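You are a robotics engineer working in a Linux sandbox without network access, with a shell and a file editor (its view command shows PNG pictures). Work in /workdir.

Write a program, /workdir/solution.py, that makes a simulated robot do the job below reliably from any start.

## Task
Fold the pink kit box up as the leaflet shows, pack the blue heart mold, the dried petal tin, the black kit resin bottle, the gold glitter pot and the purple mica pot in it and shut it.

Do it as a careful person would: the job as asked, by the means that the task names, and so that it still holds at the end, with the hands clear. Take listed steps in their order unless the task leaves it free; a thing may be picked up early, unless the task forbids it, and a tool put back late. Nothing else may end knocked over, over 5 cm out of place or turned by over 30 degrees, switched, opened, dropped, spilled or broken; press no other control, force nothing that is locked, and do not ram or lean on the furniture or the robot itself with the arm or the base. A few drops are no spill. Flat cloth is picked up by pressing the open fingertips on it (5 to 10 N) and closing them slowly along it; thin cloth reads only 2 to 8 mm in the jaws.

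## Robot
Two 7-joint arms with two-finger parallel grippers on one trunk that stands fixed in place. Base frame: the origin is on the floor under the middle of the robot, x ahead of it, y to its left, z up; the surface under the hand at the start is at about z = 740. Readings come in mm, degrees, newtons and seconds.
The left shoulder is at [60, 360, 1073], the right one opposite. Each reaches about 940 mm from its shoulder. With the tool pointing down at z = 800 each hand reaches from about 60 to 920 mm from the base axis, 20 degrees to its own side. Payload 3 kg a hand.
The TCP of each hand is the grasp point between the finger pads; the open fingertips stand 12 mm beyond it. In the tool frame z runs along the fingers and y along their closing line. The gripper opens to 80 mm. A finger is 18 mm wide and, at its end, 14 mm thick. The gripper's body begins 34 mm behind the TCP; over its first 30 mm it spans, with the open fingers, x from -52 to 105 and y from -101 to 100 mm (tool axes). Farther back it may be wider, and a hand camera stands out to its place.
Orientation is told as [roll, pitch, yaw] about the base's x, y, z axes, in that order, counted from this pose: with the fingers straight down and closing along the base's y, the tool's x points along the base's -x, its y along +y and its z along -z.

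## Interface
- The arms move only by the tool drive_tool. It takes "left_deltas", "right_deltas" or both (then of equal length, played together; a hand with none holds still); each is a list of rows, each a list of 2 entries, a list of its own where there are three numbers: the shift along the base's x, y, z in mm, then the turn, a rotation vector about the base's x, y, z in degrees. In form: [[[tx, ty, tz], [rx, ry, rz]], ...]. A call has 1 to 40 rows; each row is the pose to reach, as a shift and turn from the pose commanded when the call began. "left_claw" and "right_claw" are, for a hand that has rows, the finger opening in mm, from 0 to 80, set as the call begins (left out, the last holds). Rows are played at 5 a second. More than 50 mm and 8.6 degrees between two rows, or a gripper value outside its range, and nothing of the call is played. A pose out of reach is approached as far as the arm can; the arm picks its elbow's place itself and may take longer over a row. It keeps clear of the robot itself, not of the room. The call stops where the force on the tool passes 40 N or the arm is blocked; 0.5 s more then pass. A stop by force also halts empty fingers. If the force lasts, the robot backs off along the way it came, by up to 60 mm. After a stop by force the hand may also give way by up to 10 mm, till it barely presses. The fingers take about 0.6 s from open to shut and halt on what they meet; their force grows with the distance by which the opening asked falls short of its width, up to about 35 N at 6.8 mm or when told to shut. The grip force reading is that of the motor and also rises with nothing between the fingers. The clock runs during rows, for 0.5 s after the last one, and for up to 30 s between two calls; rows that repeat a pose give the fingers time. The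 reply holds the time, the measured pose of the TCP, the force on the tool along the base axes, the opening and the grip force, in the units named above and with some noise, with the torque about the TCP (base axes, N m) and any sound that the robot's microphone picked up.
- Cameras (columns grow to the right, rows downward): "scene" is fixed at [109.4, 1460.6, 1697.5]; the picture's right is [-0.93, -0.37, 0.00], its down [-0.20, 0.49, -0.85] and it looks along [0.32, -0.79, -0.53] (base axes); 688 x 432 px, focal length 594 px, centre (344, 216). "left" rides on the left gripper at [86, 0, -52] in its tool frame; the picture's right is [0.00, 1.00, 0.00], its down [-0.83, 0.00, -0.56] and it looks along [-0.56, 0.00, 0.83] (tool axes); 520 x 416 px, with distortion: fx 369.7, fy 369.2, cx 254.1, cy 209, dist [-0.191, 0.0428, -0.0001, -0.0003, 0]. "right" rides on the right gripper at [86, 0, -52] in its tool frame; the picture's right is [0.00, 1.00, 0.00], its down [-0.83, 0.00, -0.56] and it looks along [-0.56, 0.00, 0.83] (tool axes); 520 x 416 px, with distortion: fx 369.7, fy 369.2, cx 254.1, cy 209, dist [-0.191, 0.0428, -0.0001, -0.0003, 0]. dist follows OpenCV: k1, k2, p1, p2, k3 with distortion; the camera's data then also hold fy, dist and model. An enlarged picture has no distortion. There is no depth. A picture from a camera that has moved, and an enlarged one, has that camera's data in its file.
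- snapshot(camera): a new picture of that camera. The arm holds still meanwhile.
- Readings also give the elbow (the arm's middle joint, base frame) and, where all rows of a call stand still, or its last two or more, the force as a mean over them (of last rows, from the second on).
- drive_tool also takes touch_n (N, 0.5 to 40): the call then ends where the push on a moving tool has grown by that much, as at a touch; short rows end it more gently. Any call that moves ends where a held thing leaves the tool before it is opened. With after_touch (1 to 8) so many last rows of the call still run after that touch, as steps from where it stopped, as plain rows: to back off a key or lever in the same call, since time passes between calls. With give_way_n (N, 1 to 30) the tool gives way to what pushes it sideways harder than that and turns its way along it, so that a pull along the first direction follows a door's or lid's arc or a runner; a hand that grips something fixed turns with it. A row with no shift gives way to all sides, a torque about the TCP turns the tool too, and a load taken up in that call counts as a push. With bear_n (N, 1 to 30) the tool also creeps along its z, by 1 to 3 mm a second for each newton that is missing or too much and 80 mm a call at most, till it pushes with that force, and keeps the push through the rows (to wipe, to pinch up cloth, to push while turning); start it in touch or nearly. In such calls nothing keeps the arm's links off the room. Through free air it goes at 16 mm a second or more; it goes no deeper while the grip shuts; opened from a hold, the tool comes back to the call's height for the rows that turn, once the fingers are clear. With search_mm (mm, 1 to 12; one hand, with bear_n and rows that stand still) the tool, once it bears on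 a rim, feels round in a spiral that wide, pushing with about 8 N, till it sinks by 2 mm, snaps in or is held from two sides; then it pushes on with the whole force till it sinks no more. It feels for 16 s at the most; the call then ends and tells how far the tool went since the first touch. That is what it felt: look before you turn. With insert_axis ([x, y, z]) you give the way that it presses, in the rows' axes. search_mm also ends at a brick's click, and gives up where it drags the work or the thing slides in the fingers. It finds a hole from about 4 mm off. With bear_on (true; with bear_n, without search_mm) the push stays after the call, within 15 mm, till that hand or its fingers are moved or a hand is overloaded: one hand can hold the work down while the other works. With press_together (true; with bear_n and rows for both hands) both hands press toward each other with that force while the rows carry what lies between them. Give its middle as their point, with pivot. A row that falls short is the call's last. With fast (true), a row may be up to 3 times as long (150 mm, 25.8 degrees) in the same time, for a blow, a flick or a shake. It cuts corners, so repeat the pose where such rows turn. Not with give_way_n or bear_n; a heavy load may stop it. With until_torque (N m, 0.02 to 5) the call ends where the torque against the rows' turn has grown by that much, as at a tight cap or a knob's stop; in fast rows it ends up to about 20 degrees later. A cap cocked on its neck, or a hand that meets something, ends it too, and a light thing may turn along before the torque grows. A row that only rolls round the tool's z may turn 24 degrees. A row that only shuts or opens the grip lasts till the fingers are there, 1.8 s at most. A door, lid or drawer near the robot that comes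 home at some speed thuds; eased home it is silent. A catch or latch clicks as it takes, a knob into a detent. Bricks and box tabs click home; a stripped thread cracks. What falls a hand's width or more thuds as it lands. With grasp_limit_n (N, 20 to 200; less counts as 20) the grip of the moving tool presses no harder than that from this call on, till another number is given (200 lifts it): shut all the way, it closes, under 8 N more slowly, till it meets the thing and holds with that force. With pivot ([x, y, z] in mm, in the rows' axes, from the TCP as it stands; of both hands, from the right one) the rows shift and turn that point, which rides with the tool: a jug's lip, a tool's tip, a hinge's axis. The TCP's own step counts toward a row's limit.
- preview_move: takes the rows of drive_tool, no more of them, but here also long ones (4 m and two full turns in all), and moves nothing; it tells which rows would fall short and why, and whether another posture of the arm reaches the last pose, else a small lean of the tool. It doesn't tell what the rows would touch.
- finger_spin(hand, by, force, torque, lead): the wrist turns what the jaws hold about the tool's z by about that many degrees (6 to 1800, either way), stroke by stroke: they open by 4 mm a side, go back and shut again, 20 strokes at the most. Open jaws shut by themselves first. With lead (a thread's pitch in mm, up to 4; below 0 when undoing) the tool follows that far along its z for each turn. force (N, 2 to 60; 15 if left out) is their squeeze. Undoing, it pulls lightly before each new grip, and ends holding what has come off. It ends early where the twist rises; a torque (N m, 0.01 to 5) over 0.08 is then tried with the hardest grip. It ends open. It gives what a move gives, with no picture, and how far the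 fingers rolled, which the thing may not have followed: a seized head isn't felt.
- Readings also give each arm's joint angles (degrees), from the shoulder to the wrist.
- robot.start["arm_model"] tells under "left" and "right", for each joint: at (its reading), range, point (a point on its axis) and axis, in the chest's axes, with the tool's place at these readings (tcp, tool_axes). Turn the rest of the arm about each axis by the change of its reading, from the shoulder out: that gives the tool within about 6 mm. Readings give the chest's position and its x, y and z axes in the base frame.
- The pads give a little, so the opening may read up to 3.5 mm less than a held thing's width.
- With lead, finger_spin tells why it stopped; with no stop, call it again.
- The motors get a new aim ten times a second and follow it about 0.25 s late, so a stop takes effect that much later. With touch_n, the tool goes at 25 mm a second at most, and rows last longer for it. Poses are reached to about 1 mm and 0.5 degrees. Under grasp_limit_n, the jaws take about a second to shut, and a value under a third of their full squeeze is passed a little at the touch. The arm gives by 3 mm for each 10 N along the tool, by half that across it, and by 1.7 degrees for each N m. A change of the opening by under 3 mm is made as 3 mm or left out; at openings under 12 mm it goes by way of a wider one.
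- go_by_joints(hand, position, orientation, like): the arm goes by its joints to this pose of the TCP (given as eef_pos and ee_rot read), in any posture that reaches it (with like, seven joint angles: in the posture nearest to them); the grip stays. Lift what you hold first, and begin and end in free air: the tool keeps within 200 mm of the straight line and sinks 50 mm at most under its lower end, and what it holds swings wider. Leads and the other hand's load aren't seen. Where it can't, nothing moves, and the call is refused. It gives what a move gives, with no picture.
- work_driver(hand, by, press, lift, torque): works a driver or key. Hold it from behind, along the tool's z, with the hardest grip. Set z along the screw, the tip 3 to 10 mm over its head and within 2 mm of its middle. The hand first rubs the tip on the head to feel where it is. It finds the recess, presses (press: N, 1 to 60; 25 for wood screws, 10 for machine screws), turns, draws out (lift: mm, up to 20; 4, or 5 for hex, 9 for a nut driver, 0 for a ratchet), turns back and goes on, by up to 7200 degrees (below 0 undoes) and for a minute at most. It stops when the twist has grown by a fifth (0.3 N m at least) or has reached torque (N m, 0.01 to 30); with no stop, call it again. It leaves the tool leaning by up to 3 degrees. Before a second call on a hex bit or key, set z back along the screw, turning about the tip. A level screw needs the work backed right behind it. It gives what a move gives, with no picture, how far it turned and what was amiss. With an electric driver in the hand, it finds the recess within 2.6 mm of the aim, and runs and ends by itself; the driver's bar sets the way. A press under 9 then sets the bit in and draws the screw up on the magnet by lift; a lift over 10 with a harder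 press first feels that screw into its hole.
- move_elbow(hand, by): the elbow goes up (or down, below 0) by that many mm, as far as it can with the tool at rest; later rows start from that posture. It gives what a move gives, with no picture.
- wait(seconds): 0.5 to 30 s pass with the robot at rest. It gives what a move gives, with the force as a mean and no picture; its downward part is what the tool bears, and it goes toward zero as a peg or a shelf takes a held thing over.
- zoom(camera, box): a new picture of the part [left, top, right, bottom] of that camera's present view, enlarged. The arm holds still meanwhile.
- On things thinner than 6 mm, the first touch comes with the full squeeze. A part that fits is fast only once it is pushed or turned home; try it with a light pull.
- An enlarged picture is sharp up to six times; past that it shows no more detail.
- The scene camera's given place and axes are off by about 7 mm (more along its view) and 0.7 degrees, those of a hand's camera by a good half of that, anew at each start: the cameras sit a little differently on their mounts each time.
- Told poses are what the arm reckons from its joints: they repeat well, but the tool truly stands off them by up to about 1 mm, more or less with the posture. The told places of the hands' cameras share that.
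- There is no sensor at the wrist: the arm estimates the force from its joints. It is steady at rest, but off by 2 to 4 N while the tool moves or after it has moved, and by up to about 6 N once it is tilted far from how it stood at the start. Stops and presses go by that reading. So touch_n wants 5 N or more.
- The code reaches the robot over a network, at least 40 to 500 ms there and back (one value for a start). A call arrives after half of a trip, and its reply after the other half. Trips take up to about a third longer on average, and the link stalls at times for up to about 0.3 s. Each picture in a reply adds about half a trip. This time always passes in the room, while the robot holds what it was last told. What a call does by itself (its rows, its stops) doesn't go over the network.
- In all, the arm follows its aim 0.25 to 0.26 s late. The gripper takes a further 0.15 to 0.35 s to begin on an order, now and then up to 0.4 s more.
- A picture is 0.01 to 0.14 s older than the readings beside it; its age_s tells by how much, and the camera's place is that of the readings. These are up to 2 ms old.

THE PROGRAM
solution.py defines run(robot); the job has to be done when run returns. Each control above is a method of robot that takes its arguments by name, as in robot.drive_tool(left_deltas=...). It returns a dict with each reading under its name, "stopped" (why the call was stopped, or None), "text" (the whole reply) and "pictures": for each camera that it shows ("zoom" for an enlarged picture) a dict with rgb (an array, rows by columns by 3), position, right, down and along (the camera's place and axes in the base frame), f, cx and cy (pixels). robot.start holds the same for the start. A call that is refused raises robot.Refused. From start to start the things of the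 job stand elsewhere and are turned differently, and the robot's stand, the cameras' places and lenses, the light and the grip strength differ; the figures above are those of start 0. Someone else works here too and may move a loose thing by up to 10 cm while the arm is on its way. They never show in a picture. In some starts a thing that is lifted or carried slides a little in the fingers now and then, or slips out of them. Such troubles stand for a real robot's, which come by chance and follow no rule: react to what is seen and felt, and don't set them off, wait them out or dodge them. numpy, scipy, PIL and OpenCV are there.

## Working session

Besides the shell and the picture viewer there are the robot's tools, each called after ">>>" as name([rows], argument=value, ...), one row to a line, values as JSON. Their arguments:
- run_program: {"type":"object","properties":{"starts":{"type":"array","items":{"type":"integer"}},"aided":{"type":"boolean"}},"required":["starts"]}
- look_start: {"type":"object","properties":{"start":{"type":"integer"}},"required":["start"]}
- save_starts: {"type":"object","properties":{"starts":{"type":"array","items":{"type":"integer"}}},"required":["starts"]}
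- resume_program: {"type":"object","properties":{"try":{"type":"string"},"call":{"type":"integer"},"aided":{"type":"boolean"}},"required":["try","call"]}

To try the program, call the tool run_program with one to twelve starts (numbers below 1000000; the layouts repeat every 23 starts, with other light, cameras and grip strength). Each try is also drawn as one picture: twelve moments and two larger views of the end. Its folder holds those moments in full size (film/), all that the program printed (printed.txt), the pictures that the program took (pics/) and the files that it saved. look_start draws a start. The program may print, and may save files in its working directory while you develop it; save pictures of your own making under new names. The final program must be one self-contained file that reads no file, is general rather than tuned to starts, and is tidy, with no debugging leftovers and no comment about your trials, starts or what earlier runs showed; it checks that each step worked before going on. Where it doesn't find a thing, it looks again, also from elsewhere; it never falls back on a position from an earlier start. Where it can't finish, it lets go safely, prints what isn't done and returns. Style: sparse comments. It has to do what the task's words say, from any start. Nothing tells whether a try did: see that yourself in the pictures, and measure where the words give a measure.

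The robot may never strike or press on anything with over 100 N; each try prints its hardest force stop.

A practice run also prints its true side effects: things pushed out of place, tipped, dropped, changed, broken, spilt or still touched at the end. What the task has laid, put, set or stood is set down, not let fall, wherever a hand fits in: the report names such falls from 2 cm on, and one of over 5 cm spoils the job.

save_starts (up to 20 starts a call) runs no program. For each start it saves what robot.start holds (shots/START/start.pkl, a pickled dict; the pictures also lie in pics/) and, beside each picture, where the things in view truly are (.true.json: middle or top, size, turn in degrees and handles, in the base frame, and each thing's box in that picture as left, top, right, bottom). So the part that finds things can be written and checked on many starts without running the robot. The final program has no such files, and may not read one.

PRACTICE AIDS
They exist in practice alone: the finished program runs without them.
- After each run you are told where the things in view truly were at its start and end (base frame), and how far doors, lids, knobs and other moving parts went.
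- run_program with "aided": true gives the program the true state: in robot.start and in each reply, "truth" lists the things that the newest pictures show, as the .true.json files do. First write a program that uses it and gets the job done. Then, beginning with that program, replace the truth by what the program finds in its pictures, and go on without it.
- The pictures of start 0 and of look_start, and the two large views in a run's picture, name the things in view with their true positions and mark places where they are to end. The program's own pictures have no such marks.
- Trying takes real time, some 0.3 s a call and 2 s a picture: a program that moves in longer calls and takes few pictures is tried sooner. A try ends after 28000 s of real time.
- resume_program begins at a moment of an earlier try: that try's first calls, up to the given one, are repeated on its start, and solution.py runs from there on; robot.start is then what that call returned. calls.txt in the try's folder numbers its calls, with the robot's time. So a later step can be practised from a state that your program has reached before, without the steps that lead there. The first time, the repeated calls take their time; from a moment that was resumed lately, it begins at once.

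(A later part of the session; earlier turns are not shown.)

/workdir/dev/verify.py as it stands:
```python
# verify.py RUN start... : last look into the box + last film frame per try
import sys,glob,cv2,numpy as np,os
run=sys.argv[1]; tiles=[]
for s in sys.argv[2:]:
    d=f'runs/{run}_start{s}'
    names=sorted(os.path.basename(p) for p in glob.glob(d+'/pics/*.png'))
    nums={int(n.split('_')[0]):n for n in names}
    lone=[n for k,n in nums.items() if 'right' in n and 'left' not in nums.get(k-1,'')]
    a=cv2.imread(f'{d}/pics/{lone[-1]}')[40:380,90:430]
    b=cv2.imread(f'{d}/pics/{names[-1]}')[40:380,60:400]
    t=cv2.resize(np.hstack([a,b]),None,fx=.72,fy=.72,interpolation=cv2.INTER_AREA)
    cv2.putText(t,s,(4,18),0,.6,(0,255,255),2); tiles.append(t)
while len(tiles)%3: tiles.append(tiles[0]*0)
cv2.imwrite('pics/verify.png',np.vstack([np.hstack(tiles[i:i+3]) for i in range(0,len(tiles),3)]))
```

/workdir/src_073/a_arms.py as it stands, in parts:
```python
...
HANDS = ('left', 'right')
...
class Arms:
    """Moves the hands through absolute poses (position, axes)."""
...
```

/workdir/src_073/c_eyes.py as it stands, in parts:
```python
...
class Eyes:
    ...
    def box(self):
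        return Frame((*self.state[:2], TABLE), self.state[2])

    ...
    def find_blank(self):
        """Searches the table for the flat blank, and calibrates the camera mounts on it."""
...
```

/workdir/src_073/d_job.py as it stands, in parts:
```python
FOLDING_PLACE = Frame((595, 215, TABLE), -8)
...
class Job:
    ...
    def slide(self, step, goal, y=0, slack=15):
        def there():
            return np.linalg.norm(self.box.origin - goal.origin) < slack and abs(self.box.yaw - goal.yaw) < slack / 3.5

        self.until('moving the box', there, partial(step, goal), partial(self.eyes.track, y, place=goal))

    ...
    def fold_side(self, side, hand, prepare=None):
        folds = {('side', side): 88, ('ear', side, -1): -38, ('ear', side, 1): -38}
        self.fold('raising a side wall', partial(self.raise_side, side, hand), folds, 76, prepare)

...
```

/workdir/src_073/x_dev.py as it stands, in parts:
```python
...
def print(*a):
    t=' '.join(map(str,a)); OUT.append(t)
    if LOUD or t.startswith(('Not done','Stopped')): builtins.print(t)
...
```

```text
truly, at the start (base frame, mm): pink kit box middle [615.0, 173.0, 741.0], turned 0.0 degrees; blue heart mold middle [748.0, -193.0, 757.0], turned -93.0 degrees; pink kit box inside top [614.0, 175.0, 743.0], turned 0.0 degrees; dried petal tin middle [618.0, -197.0, 757.0], turned -85.0 degrees; black kit resin bottle middle [740.0, -108.0, 758.0], turned -84.0 degrees; gold glitter pot middle [650.0, -111.0, 759.0], turned -78.0 degrees; purple mica pot middle [566.0, -120.0, 759.0], turned -96.0 degrees; pink kit box left side middle [496.0, 173.0, 741.0], turned to -0.0 degrees (shut 90.0, open 0.0); pink kit box left front ear middle [497.0, 60.0, 741.0], turned to -0.0 degrees (shut 90.0, open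 0.0); pink kit box left back ear middle [496.0, 285.0, 741.0], turned to 0.0 degrees (shut 90.0, open 0.0); pink kit box front wall middle [615.0, 60.0, 741.0], turned to -0.0 degrees (shut 90.0, open 0.0); pink kit box back wall middle [614.0, 286.0, 741.0], turned to -0.0 degrees (shut 90.0, open 0.0); pink kit box wall top middle [615.0, 30.0, 741.0], turned to -0.0 degrees (shut 90.0, open 0.0); kit goods board middle [657.0, -153.0, 744.0], turned -88.0 degrees; pink kit box inner wall middle [615.0, 0.0, 741.0], turned to -0.0 degrees (shut 90.0, open 0.0); pink kit box right side middle [733.0, 173.0, 741.0], turned to 0.0 degrees (shut 90.0, open 0.0)
truly, at the end (base frame, mm): pink kit box middle [606.0, 86.0, 741.0], turned -8.0 degrees; pink kit box wall top middle [594.0, 3.0, 794.0], turned to 92.0 degrees (shut 90.0, open 0.0); pink kit box front wall middle [593.0, 0.0, 768.0], turned to 89.5 degrees (shut 90.0, open 0.0); pink kit box lid flap middle [595.0, 11.0, 771.0], turned to 86.8 degrees (shut 90.0, open 0.0); pink kit box inner wall middle [594.0, 7.0, 768.0], turned to 87.2 degrees (shut 90.0, open 0.0); pink kit box back wall middle [619.0, 172.0, 768.0], turned to 87.7 degrees (shut 90.0, open 0.0); pink kit box left lid wing middle [522.0, 102.0, 773.0], turned to 94.7 degrees (shut 90.0, open 0.0); pink kit box left side middle [515.0, 99.0, 768.0], turned to 89.4 degrees (shut 90.0, open 0.0); pink kit box lid middle [607.0, 93.0, 794.0], turned to 93.0 degrees (shut 90.0, open 0.0); kit goods board middle [657.0, -153.0, 744.0], turned -88.0 degrees; pink kit box right side middle [697.0, 72.0, 768.0], turned to 89.4 degrees (shut 90.0, open 0.0)
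truly, parts that move: pink kit box left side turns from 90 (shut) to 0 (open) degrees: -0 at the start, -0 to 159.7 on the way, 89.4 at the end; pink kit box left front ear turns from 90 (shut) to 0 (open) degrees: -0 at the start, -74.3 to 158.2 on the way, 89.6 at the end; pink kit box left back ear turns from 90 (shut) to 0 (open) degrees: 0 at the start, -74.3 to 172 on the way, 89.5 at the end; pink kit box front wall turns from 90 (shut) to 0 (open) degrees: -0 at the start, -0 to 90.5 on the way, 89.5 at the end; pink kit box back wall turns from 90 (shut) to 0 (open) degrees: -0 at the start, -0.4 to 90.5 on the way, 87.7 at the end; pink kit box wall top turns from 90 (shut) to 0 (open) degrees: -0 at the start, -0 to 133.3 on the way, 92 at the end; pink kit box inner wall turns from 90 (shut) to 0 (open) degrees: -0 at the start, -1.2 to 106.1 on the way, 87.2 at the end; pink kit box right side turns from 90 (shut) to 0 (open) degrees: 0 at the start, 0 to 159.6 on the way, 89.4 at the end
The blue heart mold slipped out of the fingers.

start 162: the program ran to its end; ended at 717 s after 309 calls; force stops 3, the hardest at 40 N; side effects: none; picture: runs/074_start162/film.png
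truly, at the start (base frame, mm): pink kit box middle [666.0, 219.0, 741.0], turned -22.0 degrees; blue heart mold middle [776.0, -189.0, 757.0], turned -96.0 degrees; pink kit box inside top [667.0, 221.0, 743.0], turned -22.0 degrees; dried petal tin middle [646.0, -187.0, 757.0], turned -88.0 degrees; black kit resin bottle middle [772.0, -104.0, 758.0], turned -87.0 degrees; gold glitter pot middle [682.0, -102.0, 759.0], turned -81.0 degrees; purple mica pot middle [597.0, -107.0, 759.0], turned -99.0 degrees; pink kit box left side middle [557.0, 264.0, 741.0], turned to 0.0 degrees (shut 90.0, open 0.0); pink kit box back wall middle [709.0, 324.0, 741.0], turned to -0.0 degrees (shut 90.0, open 0.0); pink kit box left back ear middle [600.0, 368.0, 741.0], turned to 0.0 degrees (shut 90.0, open 0.0); pink kit box front wall middle [623.0, 114.0, 741.0], turned to -0.0 degrees (shut 90.0, open 0.0); pink kit box right side middle [776.0, 174.0, 741.0], turned to 0.0 degrees (shut 90.0, open 0.0); pink kit box left front ear middle [514.0, 160.0, 741.0], turned to -0.0 degrees (shut 90.0, open 0.0); pink kit box wall top middle [612.0, 87.0, 741.0], turned to -0.0 degrees (shut 90.0, open 0.0); pink kit box right back ear middle [818.0, 279.0, 741.0], turned to 0.0 degrees (shut 90.0, open 0.0); pink kit box inner wall middle [601.0, 59.0, 741.0], turned to -0.0 degrees (shut 90.0, open 0.0)
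truly, at the end (base frame, mm): pink kit box middle [604.0, 85.0, 741.0], turned -8.0 degrees; pink kit box wall top middle [592.0, 2.0, 794.0], turned to 92.6 degrees (shut 90.0, open 0.0); pink kit box front wall middle [592.0, -1.0, 768.0], turned to 89.5 degrees (shut 90.0, open 0.0); pink kit box lid flap middle [594.0, 10.0, 770.0], turned to 86.6 degrees (shut 90.0, open 0.0); pink kit box inner wall middle [593.0, 6.0, 768.0], turned to 86.6 degrees (shut 90.0, open 0.0); pink kit box back wall middle [617.0, 172.0, 768.0], turned to 87.7 degrees (shut 90.0, open 0.0); pink kit box left lid wing middle [520.0, 101.0, 773.0], turned to 94.4 degrees (shut 90.0, open 0.0); pink kit box left side middle [513.0, 98.0, 768.0], turned to 89.6 degrees (shut 90.0, open 0.0); pink kit box lid middle [605.0, 92.0, 793.0], turned to 93.2 degrees (shut 90.0, open 0.0); kit goods board middle [687.0, -145.0, 744.0], turned -91.0 degrees; pink kit box right side middle [695.0, 72.0, 768.0], turned to 89.5 degrees (shut 90.0, open 0.0)
truly, parts that move: pink kit box left side turns from 90 (shut) to 0 (open) degrees: 0 at the start, 0 to 160.1 on the way, 89.6 at the end; pink kit box back wall turns from 90 (shut) to 0 (open) degrees: -0 at the start, -0.5 to 90.5 on the way, 87.7 at the end; pink kit box left back ear turns from 90 (shut) to 0 (open) degrees: 0 at the start, -75.4 to 171.5 on the way, 89.5 at the end; pink kit box front wall turns from 90 (shut) to 0 (open) degrees: -0 at the start, -0 to 90.5 on the way, 89.5 at the end; pink kit box right side turns from 90 (shut) to 0 (open) degrees: 0 at the start, 0 to 159.2 on the way, 89.5 at the end; pink kit box left front ear turns from 90 (shut) to 0 (open) degrees: -0 at the start, -75.4 to 156.5 on the way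, 89.6 at the end; pink kit box wall top turns from 90 (shut) to 0 (open) degrees: -0 at the start, -0 to 133.9 on the way, 92.6 at the end; pink kit box right back ear turns from 90 (shut) to 0 (open) degrees: 0 at the start, -73.1 to 172 on the way, 89.5 at the end
Stopped while raising a side wall: stopped in row 6 (right hand): the force on the tool passed its limit at 40 N (the readings are from after the stop); the commanded pose is now the measured one
Stopped while raising a side wall: stopped in row 4 (right hand): the force on the tool passed its limit at 40 N (the readings are from after the stop); the commanded pose is now the measured one
Stopped while raising a side wall: stopped in row 5 (right hand): the force on the tool passed its limit at 40 N (the readings are from after the stop); the commanded pose is now the measured one

start 163: the program ran to its end; ended at 649 s after 280 calls; force stops 0; side effects: none; picture: runs/074_start163/film.png
truly, at the start (base frame, mm): pink kit box middle [679.0, 169.0, 741.0], turned 17.0 degrees; blue heart mold middle [778.0, -195.0, 757.0], turned -102.0 degrees; pink kit box inside top [679.0, 171.0, 743.0], turned 17.0 degrees; dried petal tin middle [649.0, -179.0, 757.0], turned -94.0 degrees; black kit resin bottle middle [784.0, -111.0, 758.0], turned -93.0 degrees; gold glitter pot middle [694.0, -99.0, 759.0], turned -87.0 degrees; purple mica pot middle [609.0, -94.0, 759.0], turned -105.0 degrees; pink kit box left back ear middle [533.0, 242.0, 741.0], turned to 0.0 degrees (shut 90.0, open 0.0); pink kit box back wall middle [646.0, 277.0, 741.0], turned to -0.0 degrees (shut 90.0, open 0.0); pink kit box left lid wing middle [510.0, 352.0, 741.0], turned to 0.0 degrees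 (shut 90.0, open 0.0); pink kit box left side middle [566.0, 134.0, 741.0], turned to 0.0 degrees (shut 90.0, open 0.0); pink kit box lid middle [614.0, 381.0, 741.0], turned to 0.0 degrees (shut 90.0, open 0.0); pink kit box right back ear middle [759.0, 311.0, 741.0], turned to 0.0 degrees (shut 90.0, open 0.0); pink kit box right lid wing middle [716.0, 416.0, 741.0], turned to 0.0 degrees (shut 90.0, open 0.0); pink kit box lid flap middle [584.0, 480.0, 741.0], turned to 0.0 degrees (shut 90.0, open 0.0); pink kit box left front ear middle [600.0, 27.0, 741.0], turned to -0.0 degrees (shut 90.0, open 0.0)
truly, at the end (base frame, mm): pink kit box middle [610.0, 80.0, 741.0], turned -8.0 degrees; pink kit box wall top middle [599.0, -2.0, 794.0], turned to 91.1 degrees (shut 90.0, open 0.0); pink kit box front wall middle [598.0, -6.0, 768.0], turned to 89.5 degrees (shut 90.0, open 0.0); pink kit box lid flap middle [600.0, 6.0, 771.0], turned to 86.8 degrees (shut 90.0, open 0.0); pink kit box inner wall middle [599.0, 1.0, 768.0], turned to 88.1 degrees (shut 90.0, open 0.0); pink kit box back wall middle [621.0, 167.0, 768.0], turned to 87.7 degrees (shut 90.0, open 0.0); pink kit box left lid wing middle [525.0, 96.0, 773.0], turned to 93.6 degrees (shut 90.0, open 0.0); pink kit box left side middle [519.0, 93.0, 768.0], turned to 89.4 degrees (shut 90.0, open 0.0); pink kit box lid middle [611.0, 87.0, 794.0], turned to 93.0 degrees (shut 90.0, open 0.0); kit goods board middle [694.0, -141.0, 744.0], turned -97.0 degrees; pink kit box right side middle [701.0, 68.0, 768.0], turned to 89.4 degrees (shut 90.0, open 0.0)
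truly, parts that move: pink kit box left back ear turns from 90 (shut) to 0 (open) degrees: 0 at the start, -74.4 to 172 on the way, 89.5 at the end; pink kit box back wall turns from 90 (shut) to 0 (open) degrees: -0 at the start, -0.4 to 90.5 on the way, 87.7 at the end; pink kit box left lid wing turns from 90 (shut) to 0 (open) degrees: 0 at the start, 0 to 172 on the way, 93.6 at the end; pink kit box left side turns from 90 (shut) to 0 (open) degrees: 0 at the start, 0 to 160 on the way, 89.4 at the end; pink kit box lid turns from 90 (shut) to 0 (open) degrees: 0 at the start, -1 to 93 on the way, 93 at the end; pink kit box right back ear turns from 90 (shut) to 0 (open) degrees: 0 at the start, -73.1 to 172 on the way, 89.5 at the end; pink kit box right lid wing turns from 90 (shut) to 0 (open) degrees: 0 at the start, 0 to 172 on the way, 94.6 at the end; pink kit box lid flap turns from 90 (shut) to 0 (open) degrees: 0 at the start, 0 to 111.1 on the way, 86.8 at the end
```

```bash
cd /workdir; python3 dev/verify.py 074 152 153 154 155 156 157 158 159 160 161 162 163
```

```text
(no output)
```

View /workdir/pics/verify.png

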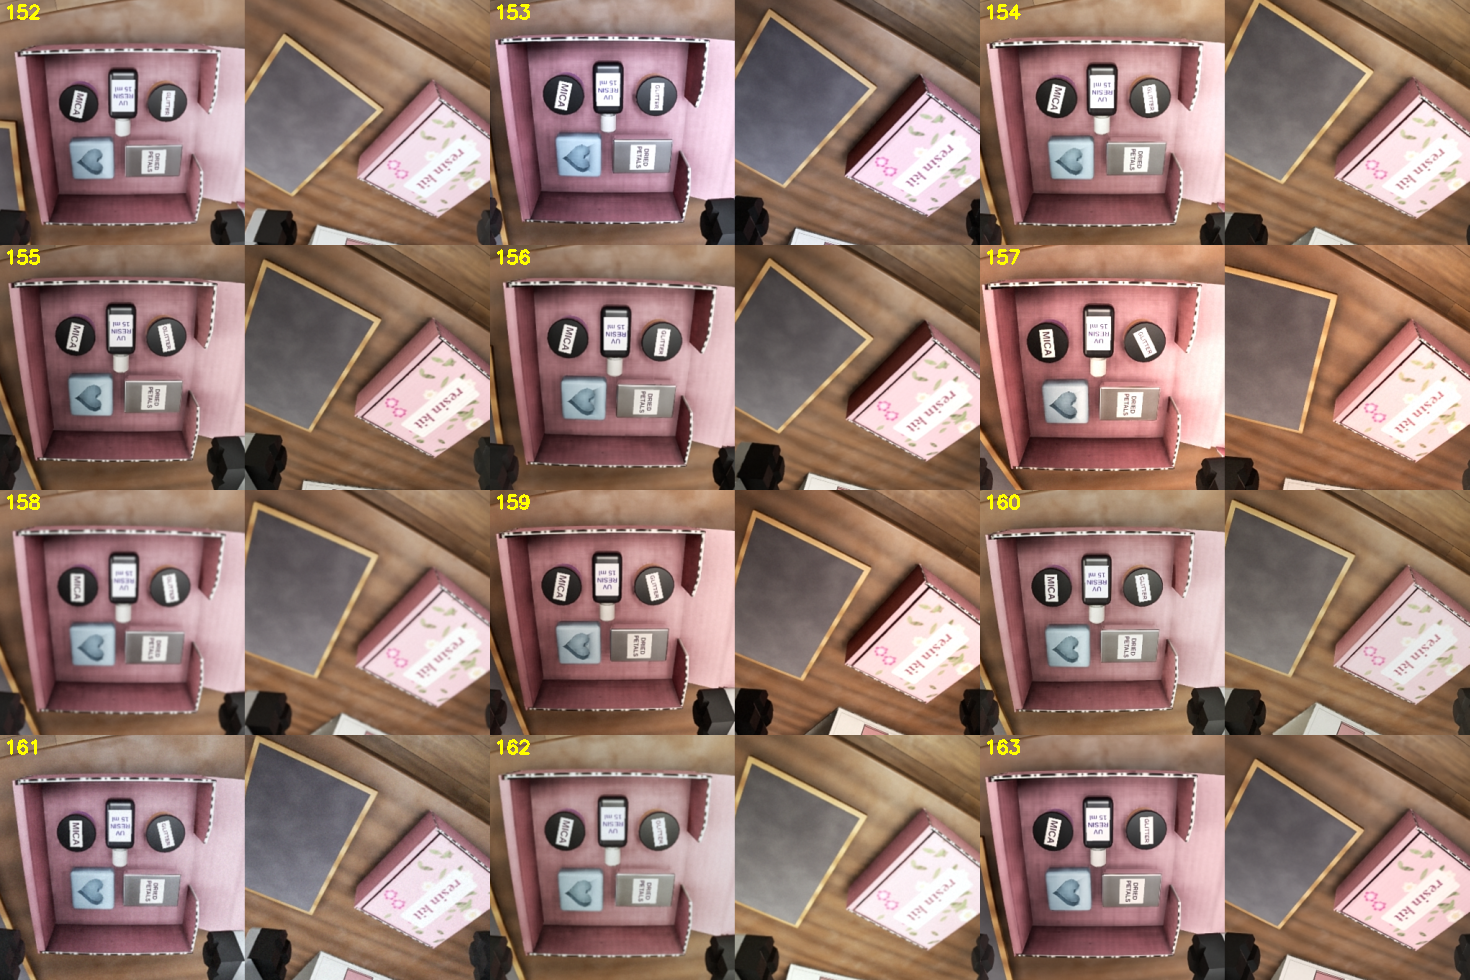

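```bash
cd /workdir; python3 - <<'E'
import cv2,numpy as np,glob,os
ims=[]
for s in 155,156,161:
    d=f'runs/074_start{s}'
    L=[l.split() for l in open(d+'/calls.txt') if l[0].isdigit()]
    calls=[int(l[0]) for l in L if l[3]=='snapshot']
    P=dict(zip(calls,sorted(glob.glob(d+'/pics/*.png'))[3:]))
    # a slip shows as 7 moves between two snapshots of the right hand
    for a,b,c,e in zip(calls,calls[1:],calls[2:],calls[3:]):
        if a>170 and b-a in (8,9) and 'right' in P[b] and 'right' in P[c]:
            t={int(l[0]):float(l[1]) for l in L}
            print(s,a,b,[round(t[i]-t[i-1],1) for i in range(a+1,b)]); ims+= [P[a],P[b],P[c]]
t=[cv2.resize(cv2.imread(p),None,fx=.7,fy=.7,interpolation=cv2.INTER_AREA) for p in ims]
cv2.imwrite('pics/a.png',np.vstack([np.hstack(t[i:i+3]) for i in range(0,len(t),3)]))
E
head -45 runs/074_start162/calls.txt | awk '{printf "%s:%s%s ",$1,$2,($4=="snapshot"?"S":"")}'; echo; grep -h "force on the tool passed" runs/07[0-2]*/out.txt | grep '!!' | awk '{print $3}' | sed 's/:[0-9]*//g' | sort | uniq -c | sort -rn
```

```text
155 204 212 [1.3, 2.9, 2.7, 1.4, 1.5, 1.1, 2.9]
156 206 214 [1.3, 3.0, 1.8, 1.6, 1.5, 1.1, 2.7]
161 195 203 [1.3, 2.9, 2.5, 1.5, 1.5, 1.1, 3.1]
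1:2.8 2:2.9S 3:3.1S 4:7.0 5:7.1S 6:7.3S 7:10.8 8:10.9S 9:11.1S 10:15.7 11:16.9 12:18.9 13:20.6 14:22.4 15:24.1 16:25.7 17:28.5 18:28.6S 19:28.9S 20:36.6 21:37.8 22:39.9 23:41.4 24:43.2 25:44.5 26:46.0 27:48.8 28:48.9S 29:49.1S 30:57.3 31:58.5 32:60.6 33:62.2 34:64.0 35:65.5 36:66.9 37:69.7 38:69.9S 39:70.0S 40:77.9 41:79.1 42:81.3 43:82.8 44:84.6 45:88.4 
      7 reach<shut
      4 land<feel_table
      2 pick<pack
      1 roll_front<fold_tray
      1 latch<roll_front
      1 grip<latch
      1 crease<raise_side
      1 crease<crease_on_lid
```

View /workdir/pics/a.png

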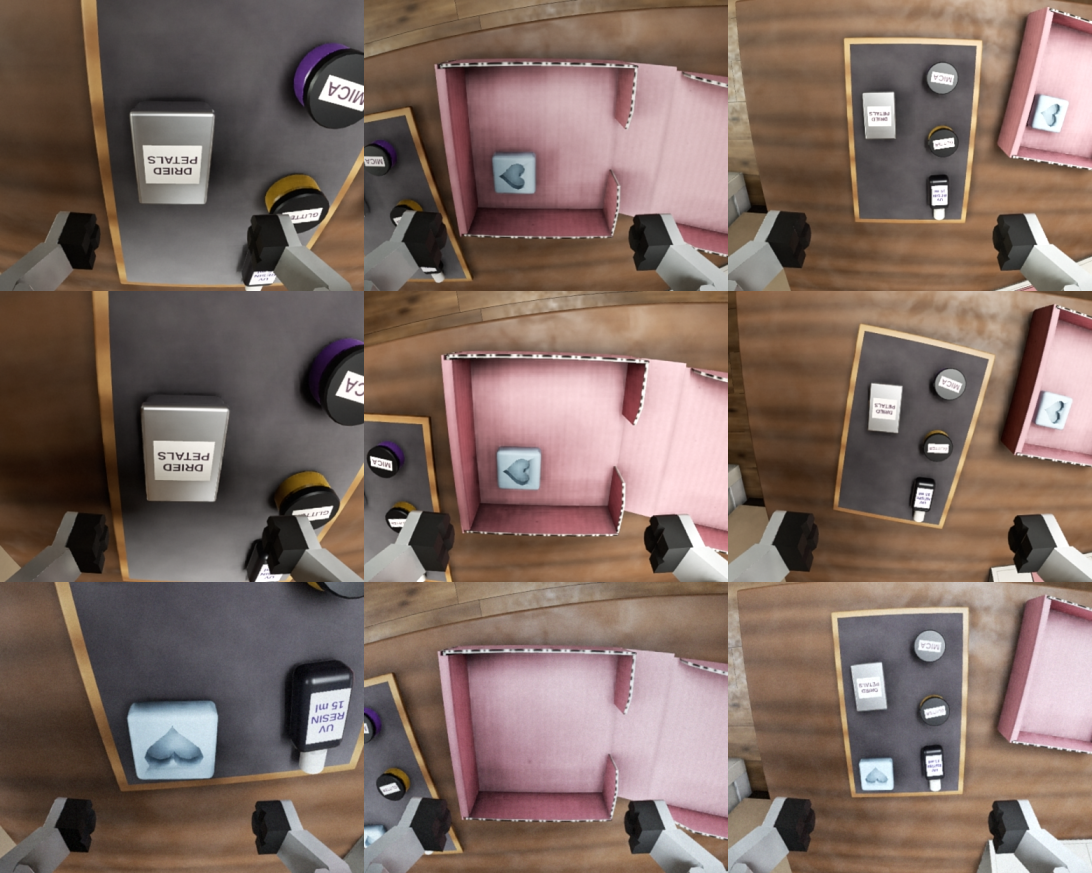

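```bash
cd /workdir; cat > src/y_pin.py <<'E'


# ---- dev only: first side wall alone, with forces
def _run(robot):
    job = Job(robot)
    job.eyes.find_blank()
    first = 'left' if job.box.yaw < 5 else 'right'
    job.fold_side(-1, first)
    for t in TRACE:
        if t['name'] == 'drive_tool' and any(k in t['where'] for k in ('pin', 'bear', 'crease', 'land')):
            o = t['reply']
            builtins.print(t['call'], t['where'][:26], *[f"{h[0]}F{np.round(o[h+'_wrist_force']).astype(int).tolist()} z{o[h+'_eef_pos'][2]:.1f}" for h in HANDS], (o['stopped'] or '')[:42])
E
bash mk.sh a_arms.py b_model.py c_goods.py c_eyes.py d_job.py x_dev.py y_pin.py; grep -h "force on the tool passed" runs/06*/out.txt runs/07[0-2]*/out.txt | grep '!!' | grep -v shut | cut -c1-90 | sed 's/: the force.*//' | awk '{$1="";print}' | sed 's/:[0-9]*//g' | sort | uniq -c | sort -rn | head -30
```

```text
      4  !! land<feel_table stopped in row 6 (left hand)
      2  !! grip<_run stopped in row 1 (right hand)
      2  !! crease<raise_side stopped in row 14 (left hand)
      1  !! roll_front<fold_tray stopped in row 5 (right hand)
      1  !! roll_front<fold_tray stopped in row 3 (right hand)
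      1  !! pick<pack stopped in row 3 (right hand)
      1  !! pick<pack stopped in row 2 (right hand)
      1  !! latch<roll_front stopped in row 3 (right hand)
      1  !! land<crease stopped in row 7 (right hand)
      1  !! land<crease stopped in row 7 (left hand)
      1  !! grip<latch stopped in row 1 (right hand)
      1  !! crease<raise_side stopped in row 5 (right hand)
      1  !! crease<raise_side stopped in row 15 (left hand)
      1  !! crease<raise_side stopped in row 12 (right hand)
      1  !! crease<crease_on_lid stopped in row 3 (left hand)
```

>>> run_program(starts=[162,148], aided=true)

```text
start 162: the program ran to its end; ended at 92 s after 43 calls; force stops 2, the hardest at 40 N; side effects: none; picture: runs/075_start162/film.png
truly, at the start (base frame, mm): pink kit box middle [666.0, 219.0, 741.0], turned -22.0 degrees; blue heart mold middle [776.0, -189.0, 757.0], turned -96.0 degrees; pink kit box inside top [667.0, 221.0, 743.0], turned -22.0 degrees; dried petal tin middle [646.0, -187.0, 757.0], turned -88.0 degrees; black kit resin bottle middle [772.0, -104.0, 758.0], turned -87.0 degrees; gold glitter pot middle [682.0, -102.0, 759.0], turned -81.0 degrees; purple mica pot middle [597.0, -107.0, 759.0], turned -99.0 degrees; pink kit box left side middle [557.0, 264.0, 741.0], turned to 0.0 degrees (shut 90.0, open 0.0); pink kit box back wall middle [709.0, 324.0, 741.0], turned to -0.0 degrees (shut 90.0, open 0.0); pink kit box left back ear middle [600.0, 368.0, 741.0], turned to 0.0 degrees (shut 90.0, open 0.0); pink kit box front wall middle [623.0, 114.0, 741.0], turned to -0.0 degrees (shut 90.0, open 0.0); pink kit box right side middle [776.0, 174.0, 741.0], turned to 0.0 degrees (shut 90.0, open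 0.0); pink kit box left front ear middle [514.0, 160.0, 741.0], turned to -0.0 degrees (shut 90.0, open 0.0); pink kit box wall top middle [612.0, 87.0, 741.0], turned to -0.0 degrees (shut 90.0, open 0.0); pink kit box right back ear middle [818.0, 279.0, 741.0], turned to 0.0 degrees (shut 90.0, open 0.0); pink kit box inner wall middle [601.0, 59.0, 741.0], turned to -0.0 degrees (shut 90.0, open 0.0)
truly, at the end (base frame, mm): pink kit box middle [680.0, 218.0, 741.0], turned -25.0 degrees; blue heart mold middle [776.0, -189.0, 757.0], turned -96.0 degrees; pink kit box inside top [681.0, 219.0, 743.0], turned -25.0 degrees; dried petal tin middle [646.0, -187.0, 757.0], turned -88.0 degrees; black kit resin bottle middle [772.0, -104.0, 758.0], turned -87.0 degrees; gold glitter pot middle [682.0, -102.0, 759.0], turned -81.0 degrees; purple mica pot middle [597.0, -107.0, 759.0], turned -99.0 degrees; pink kit box left back ear middle [624.0, 360.0, 767.0], turned to -38.7 degrees (shut 90.0, open 0.0); pink kit box inner wall middle [608.0, 61.0, 742.0], turned to 0.0 degrees (shut 90.0, open 0.0); pink kit box wall top middle [621.0, 88.0, 742.0], turned to 0.0 degrees (shut 90.0, open 0.0); pink kit box left front ear middle [535.0, 168.0, 767.0], turned to -38.7 degrees (shut 90.0, open 0.0); pink kit box front wall middle [633.0, 115.0, 742.0], turned to 0.1 degrees (shut 90.0, open 0.0); pink kit box left lid wing middle [677.0, 467.0, 742.0], turned to 0.0 degrees (shut 90.0, open 0.0); pink kit box lid middle [773.0, 419.0, 741.0], turned to -0.0 degrees (shut 90.0, open 0.0); pink kit box back wall middle [728.0, 320.0, 741.0], turned to 0.0 degrees (shut 90.0, open 0.0); pink kit box right front ear middle [741.0, 66.0, 742.0], turned to 0.1 degrees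 (shut 90.0, open 0.0)
truly, parts that move: pink kit box left side turns from 90 (shut) to 0 (open) degrees: 0 at the start, 0 to 160.1 on the way, 88.1 at the end; pink kit box back wall turns from 90 (shut) to 0 (open) degrees: -0 at the start, -0 to 0.1 on the way, 0 at the end; pink kit box left back ear turns from 90 (shut) to 0 (open) degrees: 0 at the start, -75.6 to 0 on the way, -38.7 at the end; pink kit box front wall turns from 90 (shut) to 0 (open) degrees: -0 at the start, -0 to 0.1 on the way, 0.1 at the end; pink kit box right side turns from 90 (shut) to 0 (open) degrees: 0 at the start, 0 to 0.1 on the way, 0.1 at the end; pink kit box left front ear turns from 90 (shut) to 0 (open) degrees: -0 at the start, -75.7 to 0.1 on the way, -38.7 at the end; pink kit box wall top turns from 90 (shut) to 0 (open) degrees: -0 at the start, -0 to -0 on the way, 0 at the end; pink kit box right back ear turns from 90 (shut) to 0 (open) degrees: 0 at the start, 0 to 0 on the way, 0 at the end
Stopped while raising a side wall: stopped in row 6 (right hand): the force on the tool passed its limit at 40 N (the readings are from after the stop); the commanded pose is now the measured one
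Stopped while raising a side wall: stopped in row 6 (right hand): the force on the tool passed its limit at 40 N (the readings are from after the stop); the commanded pose is now the measured one
11 land:206<feel_table:846 lF[0, 0, 2] z758.4 rF[-2, 0, -2] z763.8 
12 land:208<feel_table:846 lF[0, 0, 1] z754.9 rF[-2, 0, -2] z763.8 stopped in row 7 (left hand): the force on
13 pin:217<crease:861 lF[0, 0, 1] z754.9 rF[0, -1, 0] z758.6 stopped in row 5 (right hand): the force o
14 bear:213<pin:218 lF[0, 0, 1] z755.3 rF[-8, -6, 25] z755.9 
15 crease:876<raise_side:894 lF[-2, 1, 2] z754.7 rF[-2, -2, 4] z760.1 stopped in row 6 (right hand): the force o
21 land:206<feel_table:846 lF[1, -1, 2] z759.1 rF[-3, 1, -2] z763.6 
22 land:208<feel_table:846 lF[0, -1, 2] z754.5 rF[-3, 1, -2] z763.5 stopped in row 8 (left hand): the force on
23 pin:217<crease:861 lF[1, -1, 2] z754.5 rF[-2, 0, -1] z758.8 stopped in row 5 (right hand): the force o
24 bear:213<pin:218 lF[0, 0, 2] z755.0 rF[-11, -6, 26] z755.9 
25 crease:876<raise_side:894 lF[0, -1, 0] z755.0 rF[0, 4, 5] z760.0 stopped in row 6 (right hand): the force o
31 land:206<feel_table:846 lF[2, -1, 1] z758.3 rF[-1, -1, -2] z763.3 
32 land:208<feel_table:846 lF[1, -1, 2] z754.7 rF[-2, 0, -2] z763.3 stopped in row 7 (left hand): the force on
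33 pin:217<crease:861 lF[1, -1, 2] z754.7 rF[0, 0, 1] z758.7 stopped in row 3 (right hand): the force o
34 bear:213<pin:218 lF[1, -1, 2] z755.2 rF[-8, -6, 25] z756.1 
35 crease:876<raise_side:894 lF[-12, 11, 3] z781.9 rF[-3, -5, 24] z756.0 
36 crease:881<raise_side:894 lF[-3, 2, -2] z800.5 rF[-2, -4, 24] z756.0 
37 crease:881<raise_side:894 lF[-3, -3, 17] z769.7 rF[-1, -2, 25] z756.0 
38 bear:213<crease:883 lF[-2, -2, 14] z770.0 rF[-1, -3, 25] z756.0 
39 crease:884<raise_side:894 lF[2, -1, 0] z816.0 rF[-1, -3, 25] z755.9

start 148: the program ran to its end; ended at 53 s after 23 calls; force stops 0; side effects: none; picture: runs/075_start148/film.png
truly, at the start (base frame, mm): pink kit box middle [637.0, 213.0, 741.0], turned 0.0 degrees; blue heart mold middle [782.0, -201.0, 757.0], turned -103.0 degrees; pink kit box inside top [637.0, 215.0, 743.0], turned 0.0 degrees; dried petal tin middle [654.0, -182.0, 757.0], turned -95.0 degrees; black kit resin bottle middle [790.0, -116.0, 758.0], turned -94.0 degrees; gold glitter pot middle [701.0, -103.0, 759.0], turned -88.0 degrees; purple mica pot middle [616.0, -97.0, 759.0], turned -106.0 degrees; pink kit box back wall middle [637.0, 327.0, 741.0], turned to -0.0 degrees (shut 90.0, open 0.0); pink kit box left side middle [519.0, 214.0, 741.0], turned to 0.0 degrees (shut 90.0, open 0.0); pink kit box right side middle [755.0, 213.0, 741.0], turned to 0.0 degrees (shut 90.0, open 0.0); pink kit box left back ear middle [519.0, 326.0, 741.0], turned to 0.0 degrees (shut 90.0, open 0.0); pink kit box right back ear middle [755.0, 326.0, 741.0], turned to 0.0 degrees (shut 90.0, open 0.0); pink kit box front wall middle [637.0, 100.0, 741.0], turned to -0.0 degrees (shut 90.0, open 0.0); pink kit box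 wall top middle [637.0, 70.0, 741.0], turned to -0.0 degrees (shut 90.0, open 0.0); kit goods board middle [700.0, -146.0, 744.0], turned -98.0 degrees; pink kit box lid middle [637.0, 435.0, 741.0], turned to 0.0 degrees (shut 90.0, open 0.0)
truly, at the end (base frame, mm): pink kit box middle [642.0, 214.0, 741.0], turned -2.0 degrees; blue heart mold middle [782.0, -201.0, 757.0], turned -103.0 degrees; pink kit box inside top [642.0, 216.0, 743.0], turned -2.0 degrees; dried petal tin middle [654.0, -182.0, 757.0], turned -95.0 degrees; black kit resin bottle middle [790.0, -116.0, 758.0], turned -94.0 degrees; gold glitter pot middle [701.0, -103.0, 759.0], turned -88.0 degrees; purple mica pot middle [616.0, -97.0, 759.0], turned -106.0 degrees; pink kit box left front ear middle [528.0, 112.0, 767.0], turned to -38.0 degrees (shut 90.0, open 0.0); pink kit box lid middle [650.0, 435.0, 741.0], turned to 0.0 degrees (shut 90.0, open 0.0); pink kit box back wall middle [646.0, 327.0, 741.0], turned to -0.0 degrees (shut 90.0, open 0.0); pink kit box wall top middle [637.0, 71.0, 742.0], turned to -0.0 degrees (shut 90.0, open 0.0); pink kit box inner wall middle [636.0, 42.0, 742.0], turned to -0.0 degrees (shut 90.0, open 0.0); pink kit box front wall middle [638.0, 101.0, 742.0], turned to 0.2 degrees (shut 90.0, open 0.0); pink kit box left side middle [550.0, 217.0, 768.0], turned to 88.3 degrees (shut 90.0, open 0.0); pink kit box right lid wing middle [757.0, 435.0, 742.0], turned to 0.0 degrees (shut 90.0, open 0.0); pink kit box left back ear middle [535.0, 324.0, 767.0], turned to -38.0 degrees (shut 90.0, open 0.0)
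truly, parts that move: pink kit box back wall turns from 90 (shut) to 0 (open) degrees: -0 at the start, -0 to 0.1 on the way, -0 at the end; pink kit box left side turns from 90 (shut) to 0 (open) degrees: 0 at the start, 0 to 159.9 on the way, 88.3 at the end; pink kit box right side turns from 90 (shut) to 0 (open) degrees: 0 at the start, 0 to 0.1 on the way, 0.1 at the end; pink kit box left back ear turns from 90 (shut) to 0 (open) degrees: 0 at the start, -74.4 to 0 on the way, -38 at the end; pink kit box right back ear turns from 90 (shut) to 0 (open) degrees: 0 at the start, 0 to 0 on the way, 0 at the end; pink kit box front wall turns from 90 (shut) to 0 (open) degrees: -0 at the start, -0 to 0.5 on the way, 0.2 at the end; pink kit box wall top turns from 90 (shut) to 0 (open) degrees: -0 at the start, -0 to -0 on the way, -0 at the end; pink kit box lid turns from 90 (shut) to 0 (open) degrees: 0 at the start, 0 to 0 on the way, 0 at the end
11 land:206<feel_table:846 lF[-1, 0, -1] z759.0 rF[0, 0, 0] z763.3 
12 land:208<feel_table:846 lF[-1, 0, 0] z754.0 rF[0, 0, 0] z763.2 stopped in row 8 (left hand): the force on
13 pin:217<crease:861 lF[-1, 0, 1] z754.2 rF[0, -1, 1] z757.6 stopped in row 5 (right hand): the force o
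14 bear:213<pin:218 lF[-1, 0, 1] z754.3 rF[-7, -5, 24] z754.8 
15 crease:876<raise_side:894 lF[-12, 5, -2] z780.6 rF[2, -4, 24] z755.1 
16 crease:881<raise_side:894 lF[-4, -1, 0] z800.7 rF[2, -3, 25] z755.0 
17 crease:881<raise_side:894 lF[1, -2, 16] z769.9 rF[2, -2, 25] z755.0 
18 bear:213<crease:883 lF[0, -1, 14] z769.0 rF[2, -2, 25] z755.0 
19 crease:884<raise_side:894 lF[1, 0, -1] z814.7 rF[2, -3, 25] z755.0
```

```bash
cd /workdir; cat > src/y_pin.py <<'E'


# ---- dev only: first side wall alone, lighter pin
_pin = Arms.pin
Arms.pin = lambda s, hand, force=24: _pin(s, hand, force - 4)
def _run(robot):
    job = Job(robot)
    job.eyes.find_blank()
    first = 'left' if job.box.yaw < 5 else 'right'
    job.fold_side(-1, first)
    job.slide(partial(job.slide_by_side, first), FOLDING_PLACE)
    job.fold_side(1, 'left')
    for l in OUT[1:]:
        builtins.print(l[:80])
E
bash mk.sh a_arms.py b_model.py c_goods.py c_eyes.py d_job.py x_dev.py y_pin.py
```

```text
(no output)
```

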